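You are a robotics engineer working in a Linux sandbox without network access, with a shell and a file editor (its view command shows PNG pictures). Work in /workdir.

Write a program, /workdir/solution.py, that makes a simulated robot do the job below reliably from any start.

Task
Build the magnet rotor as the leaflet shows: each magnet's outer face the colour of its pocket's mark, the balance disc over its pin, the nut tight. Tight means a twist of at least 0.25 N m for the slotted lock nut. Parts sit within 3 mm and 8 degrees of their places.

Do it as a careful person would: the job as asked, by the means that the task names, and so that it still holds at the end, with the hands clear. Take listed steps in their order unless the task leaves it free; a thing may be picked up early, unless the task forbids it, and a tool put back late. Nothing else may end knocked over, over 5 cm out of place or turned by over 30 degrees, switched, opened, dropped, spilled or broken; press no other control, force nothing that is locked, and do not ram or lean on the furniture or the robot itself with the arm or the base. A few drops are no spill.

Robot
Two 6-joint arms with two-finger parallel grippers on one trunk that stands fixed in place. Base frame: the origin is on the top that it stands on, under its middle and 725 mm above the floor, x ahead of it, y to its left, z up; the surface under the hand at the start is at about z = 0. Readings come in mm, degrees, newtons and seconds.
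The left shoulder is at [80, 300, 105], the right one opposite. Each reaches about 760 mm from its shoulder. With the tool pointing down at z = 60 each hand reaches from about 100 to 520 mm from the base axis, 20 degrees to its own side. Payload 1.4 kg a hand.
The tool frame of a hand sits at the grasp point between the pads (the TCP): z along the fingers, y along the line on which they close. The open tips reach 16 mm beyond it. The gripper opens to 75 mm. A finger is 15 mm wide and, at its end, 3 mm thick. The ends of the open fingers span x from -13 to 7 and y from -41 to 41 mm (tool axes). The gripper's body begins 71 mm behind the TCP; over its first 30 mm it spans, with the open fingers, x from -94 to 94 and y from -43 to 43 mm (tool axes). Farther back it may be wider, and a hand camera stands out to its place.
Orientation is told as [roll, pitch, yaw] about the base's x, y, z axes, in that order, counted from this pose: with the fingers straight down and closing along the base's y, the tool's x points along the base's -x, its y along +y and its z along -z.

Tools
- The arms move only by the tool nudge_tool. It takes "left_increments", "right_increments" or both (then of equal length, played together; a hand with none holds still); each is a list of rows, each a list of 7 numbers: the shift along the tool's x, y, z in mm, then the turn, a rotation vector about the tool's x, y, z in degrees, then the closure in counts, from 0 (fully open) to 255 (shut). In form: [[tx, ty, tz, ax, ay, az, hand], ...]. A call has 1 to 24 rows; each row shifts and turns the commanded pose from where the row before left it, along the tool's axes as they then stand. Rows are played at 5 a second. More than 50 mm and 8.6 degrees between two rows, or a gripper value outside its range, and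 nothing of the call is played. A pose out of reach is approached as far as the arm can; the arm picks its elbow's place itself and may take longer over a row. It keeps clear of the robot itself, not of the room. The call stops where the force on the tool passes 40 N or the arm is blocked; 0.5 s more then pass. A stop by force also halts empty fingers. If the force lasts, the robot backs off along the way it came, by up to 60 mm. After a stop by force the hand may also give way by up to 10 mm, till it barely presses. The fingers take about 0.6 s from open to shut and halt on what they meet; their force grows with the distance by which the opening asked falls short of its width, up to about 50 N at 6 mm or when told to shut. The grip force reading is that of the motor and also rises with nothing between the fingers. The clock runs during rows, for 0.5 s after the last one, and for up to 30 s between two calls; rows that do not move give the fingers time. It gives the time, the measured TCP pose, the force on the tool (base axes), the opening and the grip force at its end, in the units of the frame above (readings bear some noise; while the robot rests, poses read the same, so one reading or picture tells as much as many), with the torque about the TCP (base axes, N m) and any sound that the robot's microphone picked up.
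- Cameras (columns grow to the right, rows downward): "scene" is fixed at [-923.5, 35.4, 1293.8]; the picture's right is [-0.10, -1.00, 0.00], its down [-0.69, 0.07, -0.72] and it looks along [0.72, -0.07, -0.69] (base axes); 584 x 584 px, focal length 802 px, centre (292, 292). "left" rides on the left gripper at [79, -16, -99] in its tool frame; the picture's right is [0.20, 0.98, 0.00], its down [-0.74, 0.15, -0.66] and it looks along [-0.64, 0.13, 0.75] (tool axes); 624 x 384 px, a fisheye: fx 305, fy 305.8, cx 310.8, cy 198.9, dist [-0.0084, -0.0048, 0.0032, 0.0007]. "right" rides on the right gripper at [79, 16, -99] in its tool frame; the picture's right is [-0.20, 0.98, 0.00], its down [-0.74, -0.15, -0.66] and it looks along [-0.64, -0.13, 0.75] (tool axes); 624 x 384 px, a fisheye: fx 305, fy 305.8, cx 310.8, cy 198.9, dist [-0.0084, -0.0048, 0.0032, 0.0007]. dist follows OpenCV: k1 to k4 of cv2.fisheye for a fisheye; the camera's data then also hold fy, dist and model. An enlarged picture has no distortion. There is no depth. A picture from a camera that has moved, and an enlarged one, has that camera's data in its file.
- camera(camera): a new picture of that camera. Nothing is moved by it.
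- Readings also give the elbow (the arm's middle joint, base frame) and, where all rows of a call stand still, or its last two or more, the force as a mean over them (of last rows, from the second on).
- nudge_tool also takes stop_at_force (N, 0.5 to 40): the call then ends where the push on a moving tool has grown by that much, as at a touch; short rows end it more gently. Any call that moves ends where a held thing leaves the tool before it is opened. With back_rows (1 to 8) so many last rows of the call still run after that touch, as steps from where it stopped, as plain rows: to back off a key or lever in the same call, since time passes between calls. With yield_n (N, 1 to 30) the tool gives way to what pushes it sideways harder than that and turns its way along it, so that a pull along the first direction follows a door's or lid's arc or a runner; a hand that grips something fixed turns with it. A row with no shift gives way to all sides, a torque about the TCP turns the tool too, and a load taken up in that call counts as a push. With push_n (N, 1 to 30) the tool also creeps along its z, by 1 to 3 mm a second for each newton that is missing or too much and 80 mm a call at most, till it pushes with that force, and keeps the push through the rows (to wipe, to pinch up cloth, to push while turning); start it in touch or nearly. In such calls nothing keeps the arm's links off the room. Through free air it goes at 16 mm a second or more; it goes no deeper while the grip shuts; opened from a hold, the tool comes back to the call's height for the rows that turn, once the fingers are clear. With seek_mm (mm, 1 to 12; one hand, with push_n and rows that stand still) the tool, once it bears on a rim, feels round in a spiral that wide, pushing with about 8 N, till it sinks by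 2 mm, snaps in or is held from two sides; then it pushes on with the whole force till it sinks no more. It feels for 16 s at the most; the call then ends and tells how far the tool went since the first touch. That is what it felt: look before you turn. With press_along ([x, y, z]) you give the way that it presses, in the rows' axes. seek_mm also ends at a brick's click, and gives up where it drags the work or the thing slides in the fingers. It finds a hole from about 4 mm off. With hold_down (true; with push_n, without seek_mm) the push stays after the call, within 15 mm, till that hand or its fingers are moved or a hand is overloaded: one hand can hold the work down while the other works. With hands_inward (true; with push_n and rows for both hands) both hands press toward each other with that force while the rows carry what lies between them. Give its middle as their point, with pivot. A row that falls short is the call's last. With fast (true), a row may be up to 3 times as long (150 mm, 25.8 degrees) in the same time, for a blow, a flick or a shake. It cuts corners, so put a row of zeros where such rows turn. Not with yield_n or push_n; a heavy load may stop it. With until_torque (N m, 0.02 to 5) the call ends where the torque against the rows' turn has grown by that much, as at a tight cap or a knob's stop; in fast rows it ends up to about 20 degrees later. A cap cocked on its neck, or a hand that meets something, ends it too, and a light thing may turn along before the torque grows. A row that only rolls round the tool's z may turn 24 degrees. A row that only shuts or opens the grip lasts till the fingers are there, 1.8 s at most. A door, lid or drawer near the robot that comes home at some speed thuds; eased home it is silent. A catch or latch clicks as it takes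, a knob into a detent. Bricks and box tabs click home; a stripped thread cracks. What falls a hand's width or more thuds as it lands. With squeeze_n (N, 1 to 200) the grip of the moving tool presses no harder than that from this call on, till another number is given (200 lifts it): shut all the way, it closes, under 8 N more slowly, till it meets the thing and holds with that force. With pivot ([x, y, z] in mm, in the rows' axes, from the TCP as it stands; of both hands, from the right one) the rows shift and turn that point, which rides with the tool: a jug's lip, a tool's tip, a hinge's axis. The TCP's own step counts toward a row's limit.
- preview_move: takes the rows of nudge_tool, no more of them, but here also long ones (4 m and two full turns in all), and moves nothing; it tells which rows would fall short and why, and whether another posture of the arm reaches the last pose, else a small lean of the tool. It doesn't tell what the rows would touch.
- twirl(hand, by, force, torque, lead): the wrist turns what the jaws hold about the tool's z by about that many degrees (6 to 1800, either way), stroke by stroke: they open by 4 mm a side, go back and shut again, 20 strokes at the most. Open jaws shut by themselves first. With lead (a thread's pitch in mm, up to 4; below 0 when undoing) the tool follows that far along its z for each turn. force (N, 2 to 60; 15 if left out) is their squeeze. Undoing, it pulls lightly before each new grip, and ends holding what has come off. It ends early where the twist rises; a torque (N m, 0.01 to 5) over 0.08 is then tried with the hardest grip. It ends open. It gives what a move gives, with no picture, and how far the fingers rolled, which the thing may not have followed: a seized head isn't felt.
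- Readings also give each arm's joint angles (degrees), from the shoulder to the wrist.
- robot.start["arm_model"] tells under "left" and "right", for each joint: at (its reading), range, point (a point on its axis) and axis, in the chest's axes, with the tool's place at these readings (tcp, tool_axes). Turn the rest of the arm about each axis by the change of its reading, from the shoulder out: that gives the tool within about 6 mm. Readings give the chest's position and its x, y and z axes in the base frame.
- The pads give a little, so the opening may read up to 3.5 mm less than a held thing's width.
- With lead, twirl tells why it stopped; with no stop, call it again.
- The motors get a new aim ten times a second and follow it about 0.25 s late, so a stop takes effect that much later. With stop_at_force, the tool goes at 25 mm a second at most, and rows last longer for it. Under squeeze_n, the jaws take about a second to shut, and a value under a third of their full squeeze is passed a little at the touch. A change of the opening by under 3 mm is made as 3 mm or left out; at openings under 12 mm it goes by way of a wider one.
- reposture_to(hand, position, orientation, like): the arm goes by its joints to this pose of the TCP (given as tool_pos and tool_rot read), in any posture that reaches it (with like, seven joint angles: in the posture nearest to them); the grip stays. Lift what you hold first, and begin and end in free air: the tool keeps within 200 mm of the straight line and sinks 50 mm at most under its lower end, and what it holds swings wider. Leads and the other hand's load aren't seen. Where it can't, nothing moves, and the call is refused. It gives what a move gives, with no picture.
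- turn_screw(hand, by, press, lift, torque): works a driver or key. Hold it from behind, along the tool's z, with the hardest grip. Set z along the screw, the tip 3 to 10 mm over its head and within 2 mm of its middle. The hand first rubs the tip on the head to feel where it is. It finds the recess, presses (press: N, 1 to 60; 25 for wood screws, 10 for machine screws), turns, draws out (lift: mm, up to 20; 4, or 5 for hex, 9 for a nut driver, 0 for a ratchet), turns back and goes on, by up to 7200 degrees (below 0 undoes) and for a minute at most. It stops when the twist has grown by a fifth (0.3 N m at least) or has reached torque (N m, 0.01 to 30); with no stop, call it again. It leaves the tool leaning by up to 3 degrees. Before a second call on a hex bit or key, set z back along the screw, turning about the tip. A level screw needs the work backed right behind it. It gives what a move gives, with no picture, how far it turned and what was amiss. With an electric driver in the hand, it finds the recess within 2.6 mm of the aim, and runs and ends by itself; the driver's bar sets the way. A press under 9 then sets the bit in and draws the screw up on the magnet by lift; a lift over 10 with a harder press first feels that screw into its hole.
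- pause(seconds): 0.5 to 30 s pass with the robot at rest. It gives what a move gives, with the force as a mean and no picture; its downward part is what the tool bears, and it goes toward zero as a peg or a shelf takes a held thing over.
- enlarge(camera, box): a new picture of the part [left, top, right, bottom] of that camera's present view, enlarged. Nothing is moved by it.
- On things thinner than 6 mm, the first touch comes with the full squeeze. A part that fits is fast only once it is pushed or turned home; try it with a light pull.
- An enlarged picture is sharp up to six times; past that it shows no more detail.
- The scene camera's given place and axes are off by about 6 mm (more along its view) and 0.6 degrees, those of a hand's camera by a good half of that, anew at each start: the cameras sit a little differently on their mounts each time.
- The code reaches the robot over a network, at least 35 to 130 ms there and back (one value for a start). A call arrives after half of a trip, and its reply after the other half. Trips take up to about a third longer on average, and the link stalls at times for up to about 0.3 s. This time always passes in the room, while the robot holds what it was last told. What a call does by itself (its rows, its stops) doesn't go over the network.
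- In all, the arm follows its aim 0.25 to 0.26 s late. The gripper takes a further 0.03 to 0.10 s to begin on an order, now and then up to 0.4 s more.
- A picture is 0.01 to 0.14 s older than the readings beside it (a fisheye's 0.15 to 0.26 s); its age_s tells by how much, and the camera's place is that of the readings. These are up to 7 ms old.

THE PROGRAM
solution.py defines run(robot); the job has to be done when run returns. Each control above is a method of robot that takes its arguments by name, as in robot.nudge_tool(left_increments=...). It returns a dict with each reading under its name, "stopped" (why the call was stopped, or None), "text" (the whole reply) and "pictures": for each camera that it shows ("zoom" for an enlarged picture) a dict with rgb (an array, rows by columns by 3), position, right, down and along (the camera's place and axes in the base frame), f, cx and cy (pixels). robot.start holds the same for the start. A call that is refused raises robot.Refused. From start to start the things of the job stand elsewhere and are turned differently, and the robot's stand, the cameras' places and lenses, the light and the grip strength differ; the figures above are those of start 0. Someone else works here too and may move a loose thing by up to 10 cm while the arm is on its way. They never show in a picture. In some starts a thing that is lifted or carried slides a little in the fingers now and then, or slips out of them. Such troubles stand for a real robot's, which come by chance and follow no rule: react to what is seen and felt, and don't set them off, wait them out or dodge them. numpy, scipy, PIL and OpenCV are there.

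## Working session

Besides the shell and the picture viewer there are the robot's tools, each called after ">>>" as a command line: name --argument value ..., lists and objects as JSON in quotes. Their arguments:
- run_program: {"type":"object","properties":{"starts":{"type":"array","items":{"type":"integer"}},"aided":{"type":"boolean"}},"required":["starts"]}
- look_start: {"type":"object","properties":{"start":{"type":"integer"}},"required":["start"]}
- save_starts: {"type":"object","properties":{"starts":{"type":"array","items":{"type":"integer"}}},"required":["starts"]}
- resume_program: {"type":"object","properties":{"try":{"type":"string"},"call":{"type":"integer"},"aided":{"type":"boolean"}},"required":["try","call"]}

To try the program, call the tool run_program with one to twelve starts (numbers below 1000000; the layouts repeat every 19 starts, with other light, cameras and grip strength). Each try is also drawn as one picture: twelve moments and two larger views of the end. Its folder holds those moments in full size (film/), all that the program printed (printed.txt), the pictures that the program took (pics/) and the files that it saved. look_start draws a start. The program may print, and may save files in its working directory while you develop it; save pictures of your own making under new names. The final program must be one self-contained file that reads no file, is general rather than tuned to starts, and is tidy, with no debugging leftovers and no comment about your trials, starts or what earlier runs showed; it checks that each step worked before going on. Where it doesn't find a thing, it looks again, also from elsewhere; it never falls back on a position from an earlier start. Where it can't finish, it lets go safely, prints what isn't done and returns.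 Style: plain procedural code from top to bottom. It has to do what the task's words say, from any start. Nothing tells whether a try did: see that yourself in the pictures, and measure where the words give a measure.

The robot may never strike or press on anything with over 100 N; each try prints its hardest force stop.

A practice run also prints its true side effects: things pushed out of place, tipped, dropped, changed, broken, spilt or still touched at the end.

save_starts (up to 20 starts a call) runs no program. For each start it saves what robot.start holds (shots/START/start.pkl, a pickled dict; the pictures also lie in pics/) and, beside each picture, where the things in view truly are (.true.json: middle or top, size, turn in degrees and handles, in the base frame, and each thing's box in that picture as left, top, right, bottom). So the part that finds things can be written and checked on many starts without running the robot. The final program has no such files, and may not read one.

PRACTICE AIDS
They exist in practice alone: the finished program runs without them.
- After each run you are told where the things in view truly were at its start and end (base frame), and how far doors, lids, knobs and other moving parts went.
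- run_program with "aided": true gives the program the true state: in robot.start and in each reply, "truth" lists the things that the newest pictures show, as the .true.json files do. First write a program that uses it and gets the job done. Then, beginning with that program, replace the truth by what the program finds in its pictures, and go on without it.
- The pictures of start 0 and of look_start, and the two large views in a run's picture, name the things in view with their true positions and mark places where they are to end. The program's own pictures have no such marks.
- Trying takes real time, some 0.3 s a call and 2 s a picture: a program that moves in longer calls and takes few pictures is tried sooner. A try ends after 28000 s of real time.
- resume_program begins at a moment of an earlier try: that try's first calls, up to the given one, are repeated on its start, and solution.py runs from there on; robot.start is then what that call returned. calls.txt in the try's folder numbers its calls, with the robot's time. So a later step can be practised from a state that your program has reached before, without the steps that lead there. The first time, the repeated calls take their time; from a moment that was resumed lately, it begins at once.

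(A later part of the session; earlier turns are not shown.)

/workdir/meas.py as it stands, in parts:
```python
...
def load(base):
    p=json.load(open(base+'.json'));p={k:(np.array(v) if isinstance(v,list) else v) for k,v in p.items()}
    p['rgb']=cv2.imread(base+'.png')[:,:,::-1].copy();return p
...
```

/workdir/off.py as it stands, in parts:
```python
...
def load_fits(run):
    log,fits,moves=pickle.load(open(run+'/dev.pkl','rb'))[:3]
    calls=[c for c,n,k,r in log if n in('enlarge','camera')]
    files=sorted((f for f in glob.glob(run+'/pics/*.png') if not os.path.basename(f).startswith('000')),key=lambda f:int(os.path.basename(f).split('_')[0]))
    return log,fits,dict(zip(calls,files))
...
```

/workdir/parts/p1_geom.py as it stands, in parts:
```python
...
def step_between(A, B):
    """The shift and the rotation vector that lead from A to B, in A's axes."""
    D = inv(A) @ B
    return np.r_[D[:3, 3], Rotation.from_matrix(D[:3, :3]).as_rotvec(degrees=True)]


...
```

```bash
cd /workdir && for r in 021_start10 021_start1/ 021_start14; do echo == $r; grep -E "SETBACK|!!|identify|\] pick|stage|put down|slid|enter [1-9]|turn disc|lower [^0]" runs/$r/dev.txt 2>/dev/null| cut -c1-170 | grep -v "torque grew" | head -60; done; ls runs | tail -5
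```

```text
== 021_start10
[11 18] identify balance disc 0.83 [ 47.1 138.9  -0.2] [ 0. -0.  1.] [([44.0, 138.0, 9.0], -29.0, 0, [0.0, 18.0])]
[14 23] identify magnet holder 0.78 [ 508.9 -237.9    8.7] [-0.  0.  1.] [([520.0, -231.0, 10.0], -71.0, 0, [0.0, 19.0])]
[15 23] identify magnet holder 0.89 [290.3   1.5   2.1] [0. 0. 1.] [([520.0, -231.0, 10.0], -71.0, 0, [0.0, 19.0])]
[18 30] identify rotor core 0.98 [ 331.9 -167.9  101.8] [-0. -0.  1.] [([332.0, -163.0, 84.0], -45.0, 0, [16.0, 151.0])]
[19 30] identify lock nut 0.86 [ 250.3 -294.3    1.6] [-0. -0.  1.] [([250.0, -291.0, 7.0], -13.0, 0, [0.0, 13.0])]
[45 88] pick magnet right [ 496.3 -255.6    4.5] lean 10 width 26.00
[51 102] !! nudge_tool stopped in row 9 (right hand): the held thing left the tool; the commanded pose is now the measured one ['stopped in row 9 (right hand): the held t
[51 102] SETBACK the magnet slipped out of the fingers
[55 108] identify magnet 0.56 [ 492.7 -265.8    8.4] [-0. -0.  1.] [([497.0, -264.0, 27.0], -71.0, 0, [5.0, 50.0])]
[56 108] identify magnet 0.82 [ 493.7 -219.6    1.6] [-0.  -0.2  1. ] [([482.0, -219.0, 27.0], 109.0, 0, [5.0, 50.0])]
[60 119] pick magnet right [255.   -0.9   4.5] lean 10 width 26.00
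[83 158] pick magnet right [334.3   9.7   4.5] lean 10 width 26.00
[125 218] identify magnet 0.13 [ 551.9 -115.6    2. ] [-0.1  0.   1. ] [([542.0, -198.0, 27.0], -71.0, 0, [5.0, 50.0])]
[126 218] identify magnet 0.00 [ 327.5 -268.8    4. ] [1. 0. 0.] [([301.0, -194.0, 76.0], -136.0, 0, [54.0, 99.0])]
[127 218] identify magnet 0.00 [ 368.6 -163.2    0. ] [0. 0. 1.] [([363.0, -131.0, 76.0], 45.0, 0, [54.0, 99.0])]
[128 218] identify magnet 0.33 [ 353.2 -128.2  106.6] [-0.  1. -0.] [([363.0, -131.0, 76.0], 45.0, 0, [54.0, 99.0])]
[131 234] pick magnet right [291.6 -39.1   4.5] lean -15 width 26.00
[166 287] pick magnet right [ 556.4 -245.5    4.5] lean 30 width 8.00
[198 335] enter 1 [-0.4  0.   0. ] [-0.6 -0.7 -1.4 -1.1  0.2 -0.2]
[214 353] enter 2 [0.4 0.6 0. ] [  0.7   0.7 -10.   -0.4   0.2   0.1]
[220 360] pick magnet right [ 481.6 -223.1    4.5] lean 10 width 26.00
[232 382] slid? 0.09 [-0. -0. -0.  0. -0.  0.] 0.66 [ 3.6  0.  -1.2 -0.  -1.3 -0. ]
[254 407] slid? 0.56 [-0.1 -0.  -0.   0.  -0.  -0. ] 0.50 [  3.1   0.   -4.    0.  -14.8  -0. ]
[264 422] identify magnet 0.00 [ 375.9 -165.4    0. ] [0. 0. 1.] [([376.0, -163.0, 76.0], 180.0, 0, [54.0, 99.0])]
[265 422] identify magnet 0.42 [ 288.8 -129.    98.8] [-0.1  1.  -0. ] [([301.0, -131.0, 76.0], 135.0, 0, [54.0, 99.0])]
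[269 432] identify magnet 0.00 [ 375.9 -165.4    0. ] [0. 0. 1.] [([376.0, -163.0, 76.0], 180.0, 0, [54.0, 99.0])]
[270 432] identify magnet 0.36 [ 349.1 -135.2  107. ] [ 0.1 -1.  -0.1] [([363.0, -131.0, 76.0], 45.0, 0, [54.0, 99.0])]
[273 442] pick magnet right [296.8  40.5   4.5] lean 10 width 26.00
[294 481] pick magnet right [ 494.3 -265.6    4.5] lean -20 width 26.00
[318 522] pick magnet right [ 541.6 -204.     4.5] lean 30 width 8.00
[350 566] pick balance disc left [ 39.5 148.8   0. ] lean 40 width 42.00
[355 579] !! nudge_tool None ["left hand out of reach, approached as far as the arm can: row 2 (row 2: the arm would meet the robot's body; short by 7.0 mm and 0.0 degree
[356 580] !! nudge_tool None ["left hand out of reach, approached as far as the arm can: row 1 (row 1: the arm would meet the robot's body; short by 18.0 mm and 1.0 degre
[357 581] !! nudge_tool None ["left hand out of reach, approached as far as the arm can: row 1 (row 1: the arm would meet the robot's body; short by 18.0 mm and 1.0 degre
[358 582] !! nudge_tool None ["left hand out of reach, approached as far as the arm can: row 1 (row 1: the arm would meet the robot's body; short by 18.0 mm and 1.0 degre
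[359 583] !! nudge_tool None ["left hand out of reach, approached as far as the arm can: row 1 (row 1: the arm would meet the robot's body; short by 18.0 mm and 1.0 degre
[360 584] !! nudge_tool None ["left hand out of reach, approached as far as the arm can: row 1 (row 1: the arm would meet the robot's body; short by 18.0 mm and 1.0 degre
[361 584] !! nudge_tool None ["left hand out of reach, approached as far as the arm can: row 1 (row 1: the arm would meet the robot's body; short by 18.0 mm and 1.0 degre
[362 586] SETBACK the fingers did not close on the balance disc
[363 588] pick balance disc left [ 39.1 136.9   0. ] lean 40 width 42.00
[367 594] !! nudge_tool None ["left hand out of reach, approached as far as the arm can: row 2 (row 2: the arm would meet the robot's body; short by 5.0 mm and 0.0 degree
[368 595] !! nudge_tool None ["left hand out of reach, approached as far as the arm can: row 1 (row 1: the arm would meet the robot's body; short by 13.0 mm and 0.0 degre
[369 596] !! nudge_tool None ["left hand out of reach, approached as far as the arm can: row 1 (row 1: the arm would meet the robot's body; short by 12.0 mm and 0.0 degre
[370 597] !! nudge_tool None ["left hand out of reach, approached as far as the arm can: row 1 (row 1: the arm would meet the robot's body; short by 13.0 mm and 0.0 degre
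[371 598] !! nudge_tool None ["left hand out of reach, approached as far as the arm can: row 1 (row 1: the arm would meet the robot's body; short by 13.0 mm and 0.0 degre
[372 598] !! nudge_tool None ["left hand out of reach, approached as far as the arm can: row 1 (row 1: the arm would meet the robot's body; short by 12.0 mm and 0.0 degre
[373 599] !! nudge_tool None ["left hand out of reach, approached as far as the arm can: row 1 (row 1: the arm would meet the robot's body; short by 12.0 mm and 0.0 degre
[374 600] SETBACK the fingers did not close on the balance disc
[375 603] pick balance disc left [ 39.1 138.2   0. ] lean 40 width 42.00
[382 614] SETBACK the left arm finds no clear way
[389 633] put down [ 0.1 -4.3  0.7 -1.4 -0.3 -0.1] [([161.0, -68.0, 9.0], -91.0, 0, [0.0, 19.0])]
[392 638] pick balance disc right [156.3 -69.    0. ] lean 15 width 42.00
[423 687] pick lock nut right [ 253.7 -292.5    0. ] lean 10 width 38.00
[429 700] !! nudge_tool stopped in row 9 (right hand): the held thing left the tool; the commanded pose is now the measured one ['stopped in row 9 (right hand): the held 
[429 700] SETBACK the lock nut slipped out of the fingers
[436 713] identify lock nut 0.84 [ 245.2 -296.     0.7] [ 0. -0.  1.] [([247.0, -294.0, 7.0], -13.0, 0, [0.0, 13.0])]
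[436 713] pick lock nut right [ 245.2 -296.     0.7] lean 10 width 38.00
[608 1097] !! nudge_tool stopped in row 24 (right hand): the held thing left the tool; the commanded pose is now the measured one ['stopped in row 24 (right hand): the he
[637 1162] !! nudge_tool stopped in row 24 (right hand): the held thing left the tool; the commanded pose is now the measured one ['stopped in row 24 (right hand): the he
[662 1232] !! nudge_tool stopped in row 24 (right hand): the held thing left the tool; the commanded pose is now the measured one ['stopped in row 24 (right hand): the he
== 021_start1/
[13 22] identify magnet holder 0.58 [ 503.6 -288.5    5.4] [-0. -0.  1.] [([495.0, -276.0, 10.0], -40.0, 0, [0.0, 19.0])]
[14 22] identify magnet holder 0.59 [ 503.5 -287.7    5.9] [-0. -0.  1.] [([495.0, -276.0, 10.0], -40.0, 0, [0.0, 19.0])]
[17 29] identify rotor core 0.45 [ 335.3 -190.9  115.5] [0. 0. 1.] [([332.0, -163.0, 84.0], -45.0, 0, [16.0, 151.0])]
[18 29] identify magnet holder 0 [ 525.7 -338.1    1.9] [ 0. -0.  1.] [([495.0, -276.0, 10.0], -40.0, 0, [0.0, 19.0])]
[19 29] identify magnet holder 0.61 [ 209.5 -123.3  -10.6] [-0. -0.  1.] [([196.0, -84.0, 10.0], -56.0, 0, [0.0, 19.0])]
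[20 29] identify magnet holder 0 [ 522.3 -344.3   -5.8] [-0. -0.  1.] [([495.0, -276.0, 10.0], -40.0, 0, [0.0, 19.0])]
[21 29] identify magnet holder 0.61 [ 209.7 -122.4  -10. ] [-0. -0.  1.] [([196.0, -84.0, 10.0], -56.0, 0, [0.0, 19.0])]
[22 29] identify lock nut 0.47 [ 552.8 -527.9    5.8] [-0.  0.  1.] [([533.0, -448.0, 7.0], 9.0, 0, [0.0, 13.0])]
[26 46] identify rotor core 0.43 [ 361.7 -192.1  109.3] [-0.  0.  1.] [([332.0, -163.0, 84.0], -45.0, 0, [16.0, 151.0])]
[27 46] identify magnet holder 0 [ 575.3 -333.8   -2.6] [ 0.1 -0.   1. ] [([495.0, -276.0, 10.0], -40.0, 0, [0.0, 19.0])]
[28 46] identify magnet holder 0 [ 241.2 -102.    -1.7] [0.1 0.  1. ] [([196.0, -84.0, 10.0], -56.0, 0, [0.0, 19.0])]
[29 46] identify magnet holder 0 [ 575.4 -334.1   -2.9] [ 0.1 -0.   1. ] [([495.0, -276.0, 10.0], -40.0, 0, [0.0, 19.0])]
[30 46] identify magnet holder 0.57 [ 238.7 -105.8  -10.2] [-0.1 -0.1  1. ] [([196.0, -84.0, 10.0], -56.0, 0, [0.0, 19.0])]
[31 46] identify balance disc 0.34 [ 29.5 -22.   -2.7] [-0.  0.  1.] [([171.0, 77.0, 9.0], 135.0, 0, [0.0, 18.0])]
[32 46] identify lock nut 0.36 [ 601.  -532.1    5.7] [0. 0. 1.] [([533.0, -448.0, 7.0], 9.0, 0, [0.0, 13.0])]
[35 58] identify magnet holder 0.83 [226.1 -57.   -0.3] [ 0.  -0.1  1. ] [([196.0, -84.0, 10.0], -56.0, 0, [0.0, 19.0])]
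[36 58] identify balance disc 0.85 [186.6  73.8 -12.7] [ 0. -0.  1.] [([171.0, 77.0, 9.0], 135.0, 0, [0.0, 18.0])]
[40 70] identify rotor core 0.94 [ 343.4 -180.7   97.1] [-0. -0.  1.] [([332.0, -163.0, 84.0], -45.0, 0, [16.0, 151.0])]
[41 70] identify magnet holder 0.86 [ 494.6 -273.1    4.4] [0. 0. 1.] [([196.0, -84.0, 10.0], -56.0, 0, [0.0, 19.0])]
[42 70] identify lock nut 0.80 [ 537.6 -445.5   -3.9] [ 0. -0.  1.] [([533.0, -448.0, 7.0], 9.0, 0, [0.0, 13.0])]
[58 105] identify magnet 0.23 [ 313.4 -344.8   -1.5] [-0.  0.  1.] [([456.0, -286.0, 27.0], 140.0, 0, [5.0, 50.0])]
[59 105] identify magnet 0.73 [194.6 -71.5   7.4] [-0.1  0.   1. ] [([209.0, -46.0, 27.0], 124.0, 0, [5.0, 50.0])]
[66 125] pick magnet right [194.6 -71.5   7.4] lean 30 width 8.00
[69 129] SETBACK the magnet lies otherwise than thought
[70 133] pick magnet right [ 451.9 -276.4    4.5] lean 10 width 26.00
[113 187] pick magnet right [243.8 -84.    4.5] lean -10 width 26.00
[137 223] pick magnet right [196.4 -42.8  -1.9] lean 30 width 8.00
[139 230] SETBACK the magnet lies otherwise than thought
[140 233] pick magnet right [211.9 -34.9   6.1] lean 5 width 8.00
[149 247] slid? 0.29 [ 0.1 -0.   0.  -0.   0.   0. ] 0.97 [ 2.   0.  -2.4 -0.   4.9  0. ]
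[171 272] pick magnet right [202.5 -39.4   4.5] lean 10 width 26.00
[173 278] SETBACK the magnet is not in its slot
[174 281] pick magnet right [ 490.9 -229.3    4.5] lean 10 width 26.00
[185 302] slid? 0.05 [ 0.1 -0.  -0.   0.   0.1 -0. ] 0.83 [ 3.1  0.  -0.6 -0.  -1.3  0. ]
[197 317] pick magnet right [149.8 -75.9   4.5] lean 10 width 26.00
[229 364] identify magnet 0.27 [ 339.8 -390.2    3.3] [ 1.  -0.1  0. ] [([493.0, -316.0, 27.0], -40.0, 0, [5.0, 50.0])]
[230 364] identify magnet 0.24 [ 312.2 -324.7    3.1] [-0.   0.1  1. ] [([301.0, -194.0, 76.0], -135.0, 0, [54.0, 99.0])]
[231 364] identify magnet 0.47 [ 572.8 -386.8   14.3] [-0.2  1.  -0. ] [([493.0, -316.0, 27.0], -40.0, 0, [5.0, 50.0])]
[232 364] identify magnet 0.22 [ 315.  -154.1    2.2] [-1. -0. -0.] [([301.0, -132.0, 76.0], 135.0, 0, [54.0, 99.0])]
[233 364] identify magnet 0.09 [ 270.1 -173.8   98.9] [-0.  0.  1.] [([301.0, -194.0, 76.0], -135.0, 0, [54.0, 99.0])]
[238 382] identify magnet 0.43 [ 502.3 -388.8    3.7] [1.  0.1 0.1] [([493.0, -316.0, 27.0], -40.0, 0, [5.0, 50.0])]
[239 382] identify magnet 0.45 [ 578.4 -325.1   15.9] [-0.2 -1.   0. ] [([534.0, -267.0, 27.0], 140.0, 0, [5.0, 50.0])]
[240 382] identify magnet 0.35 [ 335.9 -344.3    4.5] [ 0.1 -1.   0. ] [([493.0, -316.0, 27.0], -40.0, 0, [5.0, 50.0])]
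[241 382] identify magnet 0.00 [ 370.5 -157.1    0. ] [0. 0. 1.] [([376.0, -163.0, 76.0], 179.0, 0, [54.0, 99.0])]
[242 382] identify magnet 0.33 [ 267.8 -127.5  123.2] [ 0.  1. -0.] [([301.0, -132.0, 76.0], 135.0, 0, [54.0, 99.0])]
[247 400] identify magnet 0.25 [ 283.3 -418.1    3.9] [ 1.  -0.2 -0.1] [([493.0, -316.0, 27.0], -40.0, 0, [5.0, 50.0])]
[248 400] identify magnet 0.61 [ 421.9 -359.6    4.4] [ 1. -0. -0.] [([493.0, -316.0, 27.0], -40.0, 0, [5.0, 50.0])]
[249 400] identify magnet 0.44 [  59.8 -623.1   10.7] [ 0.1  1.  -0. ] [([301.0, -194.0, 76.0], -135.0, 0, [54.0, 99.0])]
[250 400] identify magnet 0.15 [ 370.  -175.5   12.8] [-0.1  1.  -0. ] [([376.0, -163.0, 76.0], 179.0, 0, [54.0, 99.0])]
[251 400] identify magnet 0.31 [ 349.3 -164.9  115.2] [ 0.1 -1.  -0.1] [([376.0, -163.0, 76.0], 179.0, 0, [54.0, 99.0])]
[258 427] identify magnet 0.28 [444.4 -54.8  13. ] [ 0.  1. -0.] [([363.0, -132.0, 76.0], 46.0, 0, [54.0, 99.0])]
[262 434] identify magnet 0.61 [ 528.8 -323.2    1.9] [-0. -0.  1.] [([493.0, -316.0, 27.0], -40.0, 0, [5.0, 50.0])]
[263 434] identify magnet 0.30 [444.4 -72.1  -0.5] [ 0. -0.  1.] [([363.0, -132.0, 76.0], 46.0, 0, [54.0, 99.0])]
[264 434] identify magnet 0.28 [ 375.2 -304.4    6.5] [ 1.  0. -0.] [([493.0, -316.0, 27.0], -40.0, 0, [5.0, 50.0])]
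[269 451] identify magnet 0.52 [ 556.6 -342.3    5.4] [-0.2  0.   1. ] [([493.0, -316.0, 27.0], -40.0, 0, [5.0, 50.0])]
[270 451] identify magnet 0.55 [ 179.2 -155.7   13.1] [-0.1 -0.   1. ] [([183.0, -122.0, 27.0], -56.0, 0, [5.0, 50.0])]
[271 451] identify magnet 0.58 [ 517.3 -400.4    4.3] [1.  0.1 0. ] [([493.0, -316.0, 27.0], -40.0, 0, [5.0, 50.0])]
[276 462] identify magnet 0.00 [ 352.5 -283.2    4. ] [-1.  0.  0.] [([364.0, -193.0, 76.0], -45.0, 0, [54.0, 99.0])]
[277 462] identify magnet 0.37 [ 536.7 -286.4    3.9] [ 1.   0.1 -0. ] [([534.0, -267.0, 27.0], 140.0, 0, [5.0, 50.0])]
[278 462] identify magnet 0.58 [ 383.5 -240.2    3.1] [ 1.   0.1 -0. ] [([364.0, -193.0, 76.0], -45.0, 0, [54.0, 99.0])]
== 021_start14
[11 19] identify balance disc 0.85 [552.2 470.8  -3.2] [ 0. -0.  1.] [([543.0, 480.0, 9.0], 62.0, 0, [0.0, 18.0])]
[14 24] identify magnet holder 0.93 [355.1 370.4   2.5] [-0. -0.  1.] []
[15 24] identify magnet holder 0.91 [237.4  -2.4   2.7] [-0.  0.  1.] []
[19 33] identify rotor core 0.85 [337.4 167.7  95.5] [-0. -0.  1.] [([332.0, 163.0, 84.0], -135.0, 0, [16.0, 151.0])]
[20 33] identify lock nut 0.76 [  96.5 -121.6    5.8] [-0. -0.  1.] [([79.0, -121.0, 7.0], 120.0, 0, [0.0, 13.0])]
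[50 96] pick magnet left [363.9 338.9   4.5] lean 10 width 26.00
[62 118] slid? 0.53 [ 0.9 -0.   0.3  0.   0.4 -0. ] 0.54 [ 5.8  0.  -4.9  0.  -3.2 -0. ]
[70 127] slid? 0.52 [ 0.  -0.  -0.   0.   0.1 -0. ] 0.53 [-0.2 -0.   0.3  0.   0.3 -0. ]
[72 130] slid? 0.55 [-0. -0. -0.  0.  0. -0.] 0.57 [-0.2 -0.   0.3  0.   0.2 -0. ]
[74 133] slid? 0.54 [-0. -0.  0.  0. -0. -0.] 0.56 [-0.3 -0.   0.4  0.   0.2 -0. ]
[75 136] enter 1 [-0.1  0.2  0. ] [-0.6 -0.2  2.4 -0.7  1.7 -0.2]
[76 136] slid? 0.56 [ 0. -0. -0.  0. -0. -0.] 0.53 [ 0.8 -0.  -1.1  0.  -0.5 -0. ]
[78 140] slid? 0.54 [ 0. -0. -0.  0. -0. -0.] 0.52 [ 0.8 -0.  -1.1  0.  -0.6 -0. ]
[85 147] slid? 0.56 [ 0.  0. -0.  0. -0. -0.] 0.52 [ 1.  -0.  -1.3  0.  -0.7 -0. ]
[86 150] enter 2 [0.  0.6 0. ] [-0.6  0.2  2.6 -0.8  2.   0. ]
[87 150] slid? 0.58 [ 0. -0.  0.  0. -0. -0.] 0.54 [ 1.  -0.  -1.2  0.  -0.6 -0. ]
[89 153] slid? 0.53 [-0. -0. -0.  0.  0. -0.] 0.51 [ 0.8 -0.  -1.   0.  -0.5 -0. ]
[93 157] slid? 0.57 [ 0.  0. -0.  0. -0. -0.] 0.54 [ 1.   0.  -1.3  0.  -0.7 -0. ]
[100 164] slid? 0.57 [ 0.  0. -0.  0. -0. -0.] 0.54 [ 1.  -0.  -1.3  0.  -0.7 -0. ]
[101 168] enter 3 [ 0.5 -0.1  0. ] [  3.1  -0.1 -12.7  -0.   -0.5   0. ]
[107 175] pick magnet left [235.4 -35.3   4.5] lean 10 width 26.00
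[117 192] !! nudge_tool stopped in row 8 (left hand): the held thing left the tool; the commanded pose is now the measured one ['stopped in row 8 (left hand): the held th
[117 192] SETBACK the magnet slipped out of the fingers
[123 202] pick magnet left [396.3 373.3   4.5] lean 10 width 26.00
[134 225] slid? 0.40 [ 0.3  0.  -0.  -0.   0.3  0. ] 0.99 [ 2.8 -0.1  5.7  0.  -0.6 -0. ]
[162 261] pick magnet left [231.4 -38.8   4.5] lean -15 width 26.00
[204 319] pick magnet right [269.2 -10.3   4.5] lean 30 width 26.00
[234 365] pick magnet left [317.6 381.1   4.5] lean 10 width 26.00
[267 418] pick magnet left [190.4  11.3   4.5] lean 10 width 26.00
[316 483] pick magnet left [349.  416.4   4.5] lean 15 width 26.00
[325 503] slid? 0.45 [ 0.8 -0.   0.2  0.   0.3 -0. ] 0.49 [ 0.3 -0.   1.2  0.   0.3 -0. ]
[325 503] SETBACK the magnet sits badly in the fingers
[328 509] slid? 0.51 [ 0.9 -0.   0.2  0.   0.3 -0. ] 0.56 [ 0.7 -0.   0.8  0.   0.2 -0. ]
[330 514] put down [-0.2  0.3 -0.  -0.   0.2  0.2] [([406.0, 41.0, 23.0], 90.0, 2, [0.0, 45.0])]
[333 519] pick magnet left [407.5  43.7   0. ] lean 25 width 8.00
[362 558] pick magnet left [227.4  39.2   4.5] lean -25 width 26.00
[408 621] pick balance disc left [541.  492.8   0. ] lean -20 width 42.00
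[427 657] slid? 0.34 [-0.  -0.  -0.   0.  -0.2 -0. ] 0.84 [-2.3 -0.  -1.2  0.  -0.5  0. ]
[432 662] SETBACK the core is out of sight
[440 682] put down [-0.1 -3.2  1.3 -0.7 -0.1 -0.1] [([194.0, 259.0, 9.0], 45.0, 0, [0.0, 19.0])]
[443 687] pick balance disc left [194.6 263.8   0. ] lean -20 width 42.00
[462 721] SETBACK the core is out of sight
[466 731] slid? 0.47 [ 0.5 -0.   0.1  0.   0.2  0. ] 0.95 [-0.7  0.   3.9 -0.   1.4 -0. ]
[469 737] put down [ 2.8  3.8  0.6  1.4 -0.5 -0.6] [([230.0, 296.0, 9.0], -90.0, 0, [0.0, 18.0])]
[472 742] pick balance disc left [230.9 300.3   0. ] lean 15 width 42.00
[504 791] lower 3 [ 0.4  0.6  4.4  0.7 -1.1  0.3] [([332.0, 162.0, 114.0], -132.0, 1, [104.0, 125.0])]
[505 793] lower -3 [-0.   0.1 -1.3  0.4 -0.5 -3.1] [([332.0, 163.0, 108.0], -135.0, 0, [99.0, 118.0])]
[509 797] pick lock nut left [  81.8 -118.3    0. ] lean -20 width 38.00
[525 825] slid? 0.38 [ 0.2 -0.   0.1  0.   0.1 -0. ] 0.90 [ 3.9 -0.  -2.4  0.   2.3 -0. ]
020_start0
021_start1
021_start10
021_start14
021_start3
```

```bash
cd /workdir && head -60 runs/021_start1/dev.txt | grep -E "fit|travel" | cut -c1-150; cat mont.py; python mont.py tmp/m.png 4 0.6 runs/021_start1/fit00{1,2,3,5,7,8}.jpg runs/021_start1/fit01{0,1}.jpg
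```

```text
[5 11] travel left [  0. -25.  75.  84.   0.   0.] [-4.4 -1.3  0.9  1.2  0.8  1.8] [ 0.   2.  -2.   0.5  0.   0. ]
[6 11] fit 1 q 1.00 n 56 [ 0.5  0.3 -0.   0.  -0.  -0. ]
[7 13] travel right [  0. -25.  75.  84.   0.   0.] [-0.4 -1.  -0.8  1.1  0.8 -0.5] [ 0.   2.  -2.   0.5  0.   0. ]
[8 13] fit 2 q 1.00 n 56 [ 0.1 -0.4  1.8  0.  -0.  -0. ]
[9 18] travel left [  -0.  -25.   75.   84.   30. -108.] [ 2.5 -0.9  0.7 -0.8  1.4 -1.6] [-6.3  2.  -2.   0.5  0.   1.7]
[11 22] travel left [ -35.  -25.   75.   84.   30. -108.] [-2.3 -0.5 -0.4  0.1  0.3  0.4] [-3.9  2.  -2.   0.5  0.3  0.6]
[13 22] fit 3 q 0.58 n 119 [ 3.5 -3.3  5.4 -1.   1.5  0.8]
[13 22] fit 4 q 0.50 n 116 [  5.    8.9 -10.7  -0.9   0.8  -0.5]
[14 22] fit 5 q 0.59 n 119 [ 4.1 -3.8  5.9 -1.2  1.6  0.9]
[14 22] fit 6 q 0.53 n 105 [  3.7  11.9 -10.5   1.4   2.4   0.6]
[15 29] travel left [ -70.  -25.   75.   84.   30. -108.] [ 1.  -1.4  2.2 -1.5 -0.3  0.3] [-5.9  2.  -2.   0.5  0.3  0.6]
[17 29] fit 7 q 0.45 n 283 [ 7.5 14.3 16.5  1.1 -2.1  0.2]
[18 29] fit 8 q 0.74 n 121 [ 0.5  0.   1.9 -2.7 -1.   0.5]
[18 29] fit 9 q 0.62 n 121 [-2.4  2.2 -3.6  0.1 -0.3 -0.1]
[19 29] fit 10 q 0.78 n 121 [ -4.2 -13.1 -21.4  -2.4  -1.7   2.4]
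[19 29] fit 11 q 0.61 n 121 [ 5.8 -3.3 10.9 -0.   0.4  0. ]
[20 29] fit 12 q 0.62 n 121 [-7.6  1.  -5.8 -0.8  2.1  0.3]
[20 29] fit 13 q 0.72 n 121 [-2.  -6.1  6.5  0.8  0.3  0.3]
[21 29] fit 14 q 0.77 n 121 [ -6.1 -11.3 -21.   -2.2  -1.8   2.5]
[21 29] fit 15 q 0.61 n 121 [ 5.9 -3.4 11.1  0.1  0.1 -0. ]
[22 29] fit 16 q 0.47 n 140 [-5.2 10.1  5.8  0.6  0.5  0. ]
[24 46] travel left [-35. -25.  75.  84. -30. 108.] [ 5.3 -0.6 -0.5  0.6 -1.3 -0.1] [-5.9  1.7  3.9 -0.7  0.3  0.6]
[26 46] fit 17 q 0.43 n 273 [-0.4  7.8 10.3  0.1  0.8 -1.1]
[27 46] fit 18 q 0.53 n 106 [ 1.6 -6.7 -2.6 -2.5 -3.2  1. ]
[27 46] fit 19 q 0.52 n 107 [ 0.2  1.1 -0.5 -0.   0.2  0. ]
[28 46] fit 20 q 0.67 n 106 [ 1.2  0.2 -1.7  1.5 -4.6  3.1]
[28 46] fit 21 q 0.57 n 107 [ 4.   0.2  7.  -0.1  0.9  0. ]
[29 46] fit 22 q 0.53 n 106 [ 1.4 -7.  -2.9 -2.7 -3.2  1. ]
[29 46] fit 23 q 0.52 n 107 [ 0.1  1.1 -0.5 -0.   0.2  0. ]
[30 46] fit 24 q 0.65 n 106 [ 1.8 -2.8 -7.5  0.3 -4.5  3. ]
[30 46] fit 25 q 0.57 n 107 [-3.8  0.9 -2.7 -0.2  4.5 -0. ]
[31 46] fit 26 q 0.34 n 152 [-0.4  0.1 -2.7  0.4  0.1  0. ]
import sys,cv2,numpy as np
def mont(ims,cols,out=None,scale=1):
    h=max(i.shape[0] for i in ims);w=max(i.shape[1] for i in ims)
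    rows=(len(ims)+cols-1)//cols
    M=np.zeros((rows*h,cols*w,3),np.uint8)
    for k,i in enumerate(ims):
        M[k//cols*h:k//cols*h+i.shape[0],k%cols*w:k%cols*w+i.shape[1]]=i
    if scale!=1: M=cv2.resize(M,None,fx=scale,fy=scale,interpolation=cv2.INTER_AREA if scale<1 else cv2.INTER_CUBIC)
    if out: cv2.imwrite(out,M)
    return M
if __name__=='__main__':
    mont([cv2.imread(f) for f in sys.argv[4:]],int(sys.argv[2]),sys.argv[1],float(sys.argv[3]))
```

View /workdir/tmp/m.png

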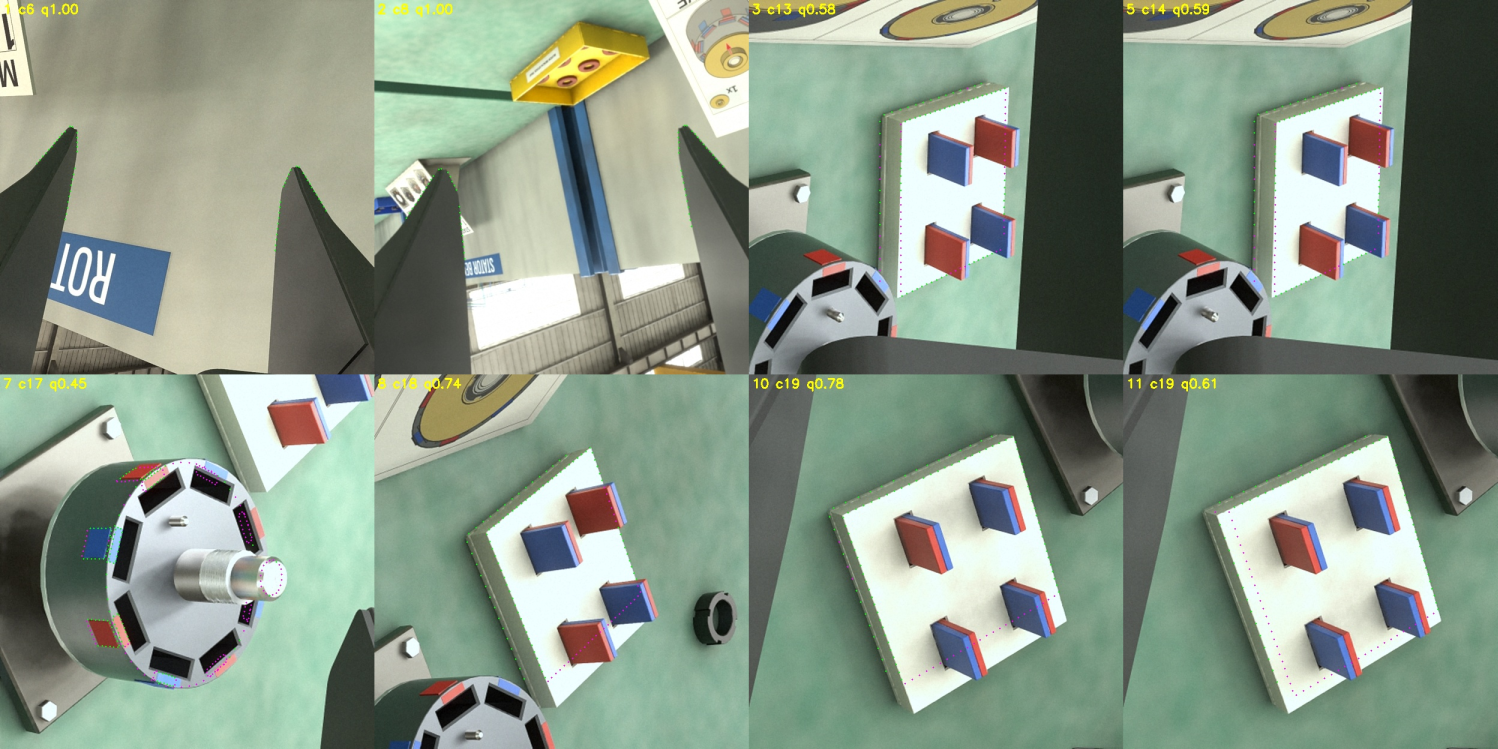

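```bash
cd /workdir && cat > t22.py <<'EOF'
from off import *
for run in ('021_start14','021_start3','021_start1','021_start10','020_start0'):
    log,fits,files=load_fits('runs/'+run)
    moves=pickle.load(open('runs/'+run+'/dev.pkl','rb'))[2]
    print('==',run)
    last=-99
    for f in fits:
        m=[m for m in moves if m[0]<=f['call']]
        if not m or m[-1][8]!='magnet': continue
        # in-hand fits have guess = tool pose: z axis down
        if f['guess'][2,2]>0: continue
        if f['call']-last<12: continue
        last=f['call']
        print(f['n'],f['call'],m[-1][1],round(f['q'],2),len(f['bodies']),step_between(f['guess'],f['T']))
EOF
python t22.py | head -80
```

```text
== 021_start14
18 62 left 0.53 6 [ 0.85 -0.02  0.25  0.01  0.38 -0.  ]
27 74 left 0.54 6 [-0.   -0.    0.    0.01 -0.01 -0.01]
39 87 left 0.58 6 [ 0.02 -0.    0.    0.   -0.02 -0.  ]
48 100 left 0.57 6 [ 0.01  0.   -0.01  0.   -0.03 -0.  ]
58 134 left 0.4 6 [ 0.3   0.02 -0.01 -0.01  0.26  0.  ]
63 151 left 0.92 6 [ 0.01 -0.02 -0.04  0.02  0.17  0.  ]
70 175 left 1.0 6 [ 0.78  0.03  0.18 -0.02 -0.32 -0.01]
74 190 left 1.0 6 [ 0.77  0.04  0.17 -0.02 -0.39 -0.01]
82 217 right 0.71 6 [-0.18 -0.04 -0.04  0.02 -0.41 -0.01]
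86 229 right 0.87 6 [-0.14 -0.02 -0.09  0.01 -0.04 -0.  ]
90 246 left 0.71 6 [ 0.07 -0.01  0.02  0.01  0.03 -0.01]
99 280 left 0.78 6 [ 0.99  0.05  0.2  -0.03  0.16  0.  ]
103 296 left 0.83 6 [ 0.97  0.04  0.2  -0.03  0.26  0.  ]
107 311 left 0.7 6 [ 0.89  0.02  0.21 -0.01  0.23 -0.  ]
111 325 left 0.45 6 [ 0.75 -0.01  0.2   0.    0.3  -0.  ]
117 345 left 0.97 6 [-0.45 -0.03  0.02 -0.03 -0.17 -0.01]
123 357 left 0.94 6 [-0.24 -0.11  0.12  0.02 -0.13 -0.02]
127 375 left 1.0 6 [-0.05  0.01 -0.03 -0.   -0.4  -0.01]
131 390 left 1.0 6 [-0.05  0.01 -0.03 -0.   -0.35 -0.01]
135 403 left 1.0 6 [-0.05 -0.   -0.01  0.   -0.06 -0.  ]
== 021_start3
43 100 left 0.99 6 [ 0.53  0.14 -0.03 -0.08  0.42  0.05]
47 116 left 0.95 6 [ 0.69  0.09 -0.   -0.03  0.44  0.03]
55 141 right 1.0 6 [-0.48  0.02 -0.02 -0.01 -0.6   0.  ]
59 154 right 1.0 6 [-0.41  0.   -0.12  0.   -0.13  0.  ]
69 182 right 0.47 6 [ 0.42 -0.03  0.06  0.02  0.2  -0.01]
74 197 right 0.95 6 [-0.04  0.02  0.01 -0.01  0.22 -0.  ]
78 212 right 0.96 6 [-0.03  0.01 -0.01 -0.01 -0.09  0.  ]
82 230 left 0.33 6 [-0.24 -0.01 -0.02  0.   -0.2  -0.  ]
88 251 left 0.96 6 [-0.3  -0.11  0.07  0.06 -0.32 -0.03]
92 266 left 0.97 6 [-0.31 -0.08  0.05  0.03 -0.33 -0.02]
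96 282 left 1.0 6 [-0.06 -0.06  0.07  0.01 -0.09 -0.01]
100 299 right 1.0 6 [ 0.27  0.03  0.15 -0.02 -0.2   0.  ]
104 316 right 1.0 6 [ 0.3   0.03  0.15 -0.02 -0.05  0.  ]
110 336 right 0.83 6 [ 0.07  0.01  0.19 -0.01 -0.64 -0.  ]
114 350 right 0.83 6 [ 0.22 -0.01  0.09  0.   -0.12  0.  ]
121 375 left 0.36 6 [-0.51 -0.03 -0.08  0.01 -0.17 -0.  ]
127 388 left 0.82 6 [-0.03 -0.03 -0.01  0.01  0.28 -0.  ]
129 409 left 0.05 6 [-0.08 -0.01 -0.01  0.01 -0.03 -0.  ]
135 435 right 0.42 6 [-0.1   0.03  0.04 -0.02 -0.1   0.  ]
140 447 right 0.71 6 [-0.05 -0.01 -0.    0.01 -0.03 -0.  ]
148 466 right 0.75 6 [-0.08  0.   -0.02 -0.    0.06  0.  ]
154 479 right 0.71 6 [-0.05 -0.   -0.01 -0.   -0.01  0.  ]
160 496 right 0.74 6 [-0.04  0.    0.02 -0.   -0.1   0.  ]
164 511 right 0.71 6 [ 0.02  0.    0.   -0.    0.01  0.  ]
170 529 right 0.71 6 [-0.05 -0.   -0.02 -0.   -0.    0.  ]
176 541 right 0.75 6 [-0.03 -0.   -0.01  0.    0.08 -0.  ]
180 556 right 0.7 6 [-0.05 -0.01 -0.01  0.   -0.02 -0.  ]
188 572 right 0.76 6 [-0.01 -0.01 -0.01  0.    0.    0.  ]
196 591 right 0.75 6 [-0.04  0.01 -0.01 -0.01  0.1   0.  ]
200 605 right 0.7 6 [-0.08 -0.   -0.02 -0.    0.02  0.  ]
208 618 right 0.68 6 [-0.04 -0.01 -0.01  0.   -0.01 -0.  ]
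212 634 right 0.71 6 [-0.06 -0.01 -0.02  0.   -0.01 -0.  ]
216 659 right 0.22 6 [-0.2  -0.   -0.07  0.   -0.01 -0.  ]
222 672 right 0.36 6 [-0.03 -0.01 -0.01  0.01  0.04 -0.  ]
229 699 left 0.75 6 [ 0.15 -0.01  0.15  0.   -0.14 -0.  ]
233 714 left 0.77 6 [ 0.2  -0.    0.19  0.   -0.17  0.  ]
243 730 left 0.75 6 [ 0.17 -0.    0.17 -0.   -0.17  0.  ]
249 752 left 0.99 6 [ 0.34 -0.03  0.15  0.02  0.05  0.  ]
251 772 left 0.47 6 [ 0.48 -0.04  0.19  0.02  0.28 -0.01]
256 784 left 0.59 6 [-0.06  0.   -0.04 -0.    0.04  0.  ]
267 796 left 0.62 6 [-0.05  0.   -0.04 -0.    0.03  0.  ]
271 810 left 0.59 6 [-0.04  0.   -0.02 -0.    0.    0.  ]
== 021_start1
46 82 right 0.82 6 [-0.14  0.02  0.04 -0.01 -0.37  0.  ]
50 95 right 0.84 6 [-0.13  0.02  0.01 -0.02 -0.1   0.  ]
54 108 right 0.95 6 [-0.07  0.01  0.   -0.01 -0.06  0.  ]
58 121 right 0.99 6 [ 0.07  0.01  0.07 -0.01 -0.52 -0.  ]
67 149 right 0.29 6 [ 0.08 -0.    0.   -0.01  0.02  0.  ]
72 164 right 0.96 6 [ 0.21 -0.02 -0.03 -0.02  0.15 -0.  ]
79 185 right 0.05 6 [ 0.08 -0.01 -0.    0.01  0.06 -0.  ]
88 212 right 0.78 6 [ 0.79 -0.04  0.2   0.02 -0.26 -0.  ]
133 292 right 0.88 6 [ 0.88 -0.    0.18 -0.    0.57  0.  ]
137 307 right 0.84 6 [ 0.95 -0.02  0.14  0.01  0.83 -0.  ]
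141 320 right 0.86 6 [ 0.81 -0.02  0.17  0.01  0.18  0.  ]
145 336 right 0.06 6 [-0.06 -0.   -0.02  0.    0.01 -0.  ]
150 349 right 0.73 6 [-0.05  0.   -0.01  0.   -0.03 -0.  ]
158 369 right 0.73 6 [-0.03 -0.   -0.04  0.    0.11 -0.  ]
171 404 right 0.28 6 [ 0.53 -0.02  0.07  0.01  0.5   0.  ]
```

```bash
cd /workdir && python mont.py tmp/m.png 3 0.8 runs/021_start14/fit{018,019,020,111,112,099}.jpg
```

```text
(no output)
```

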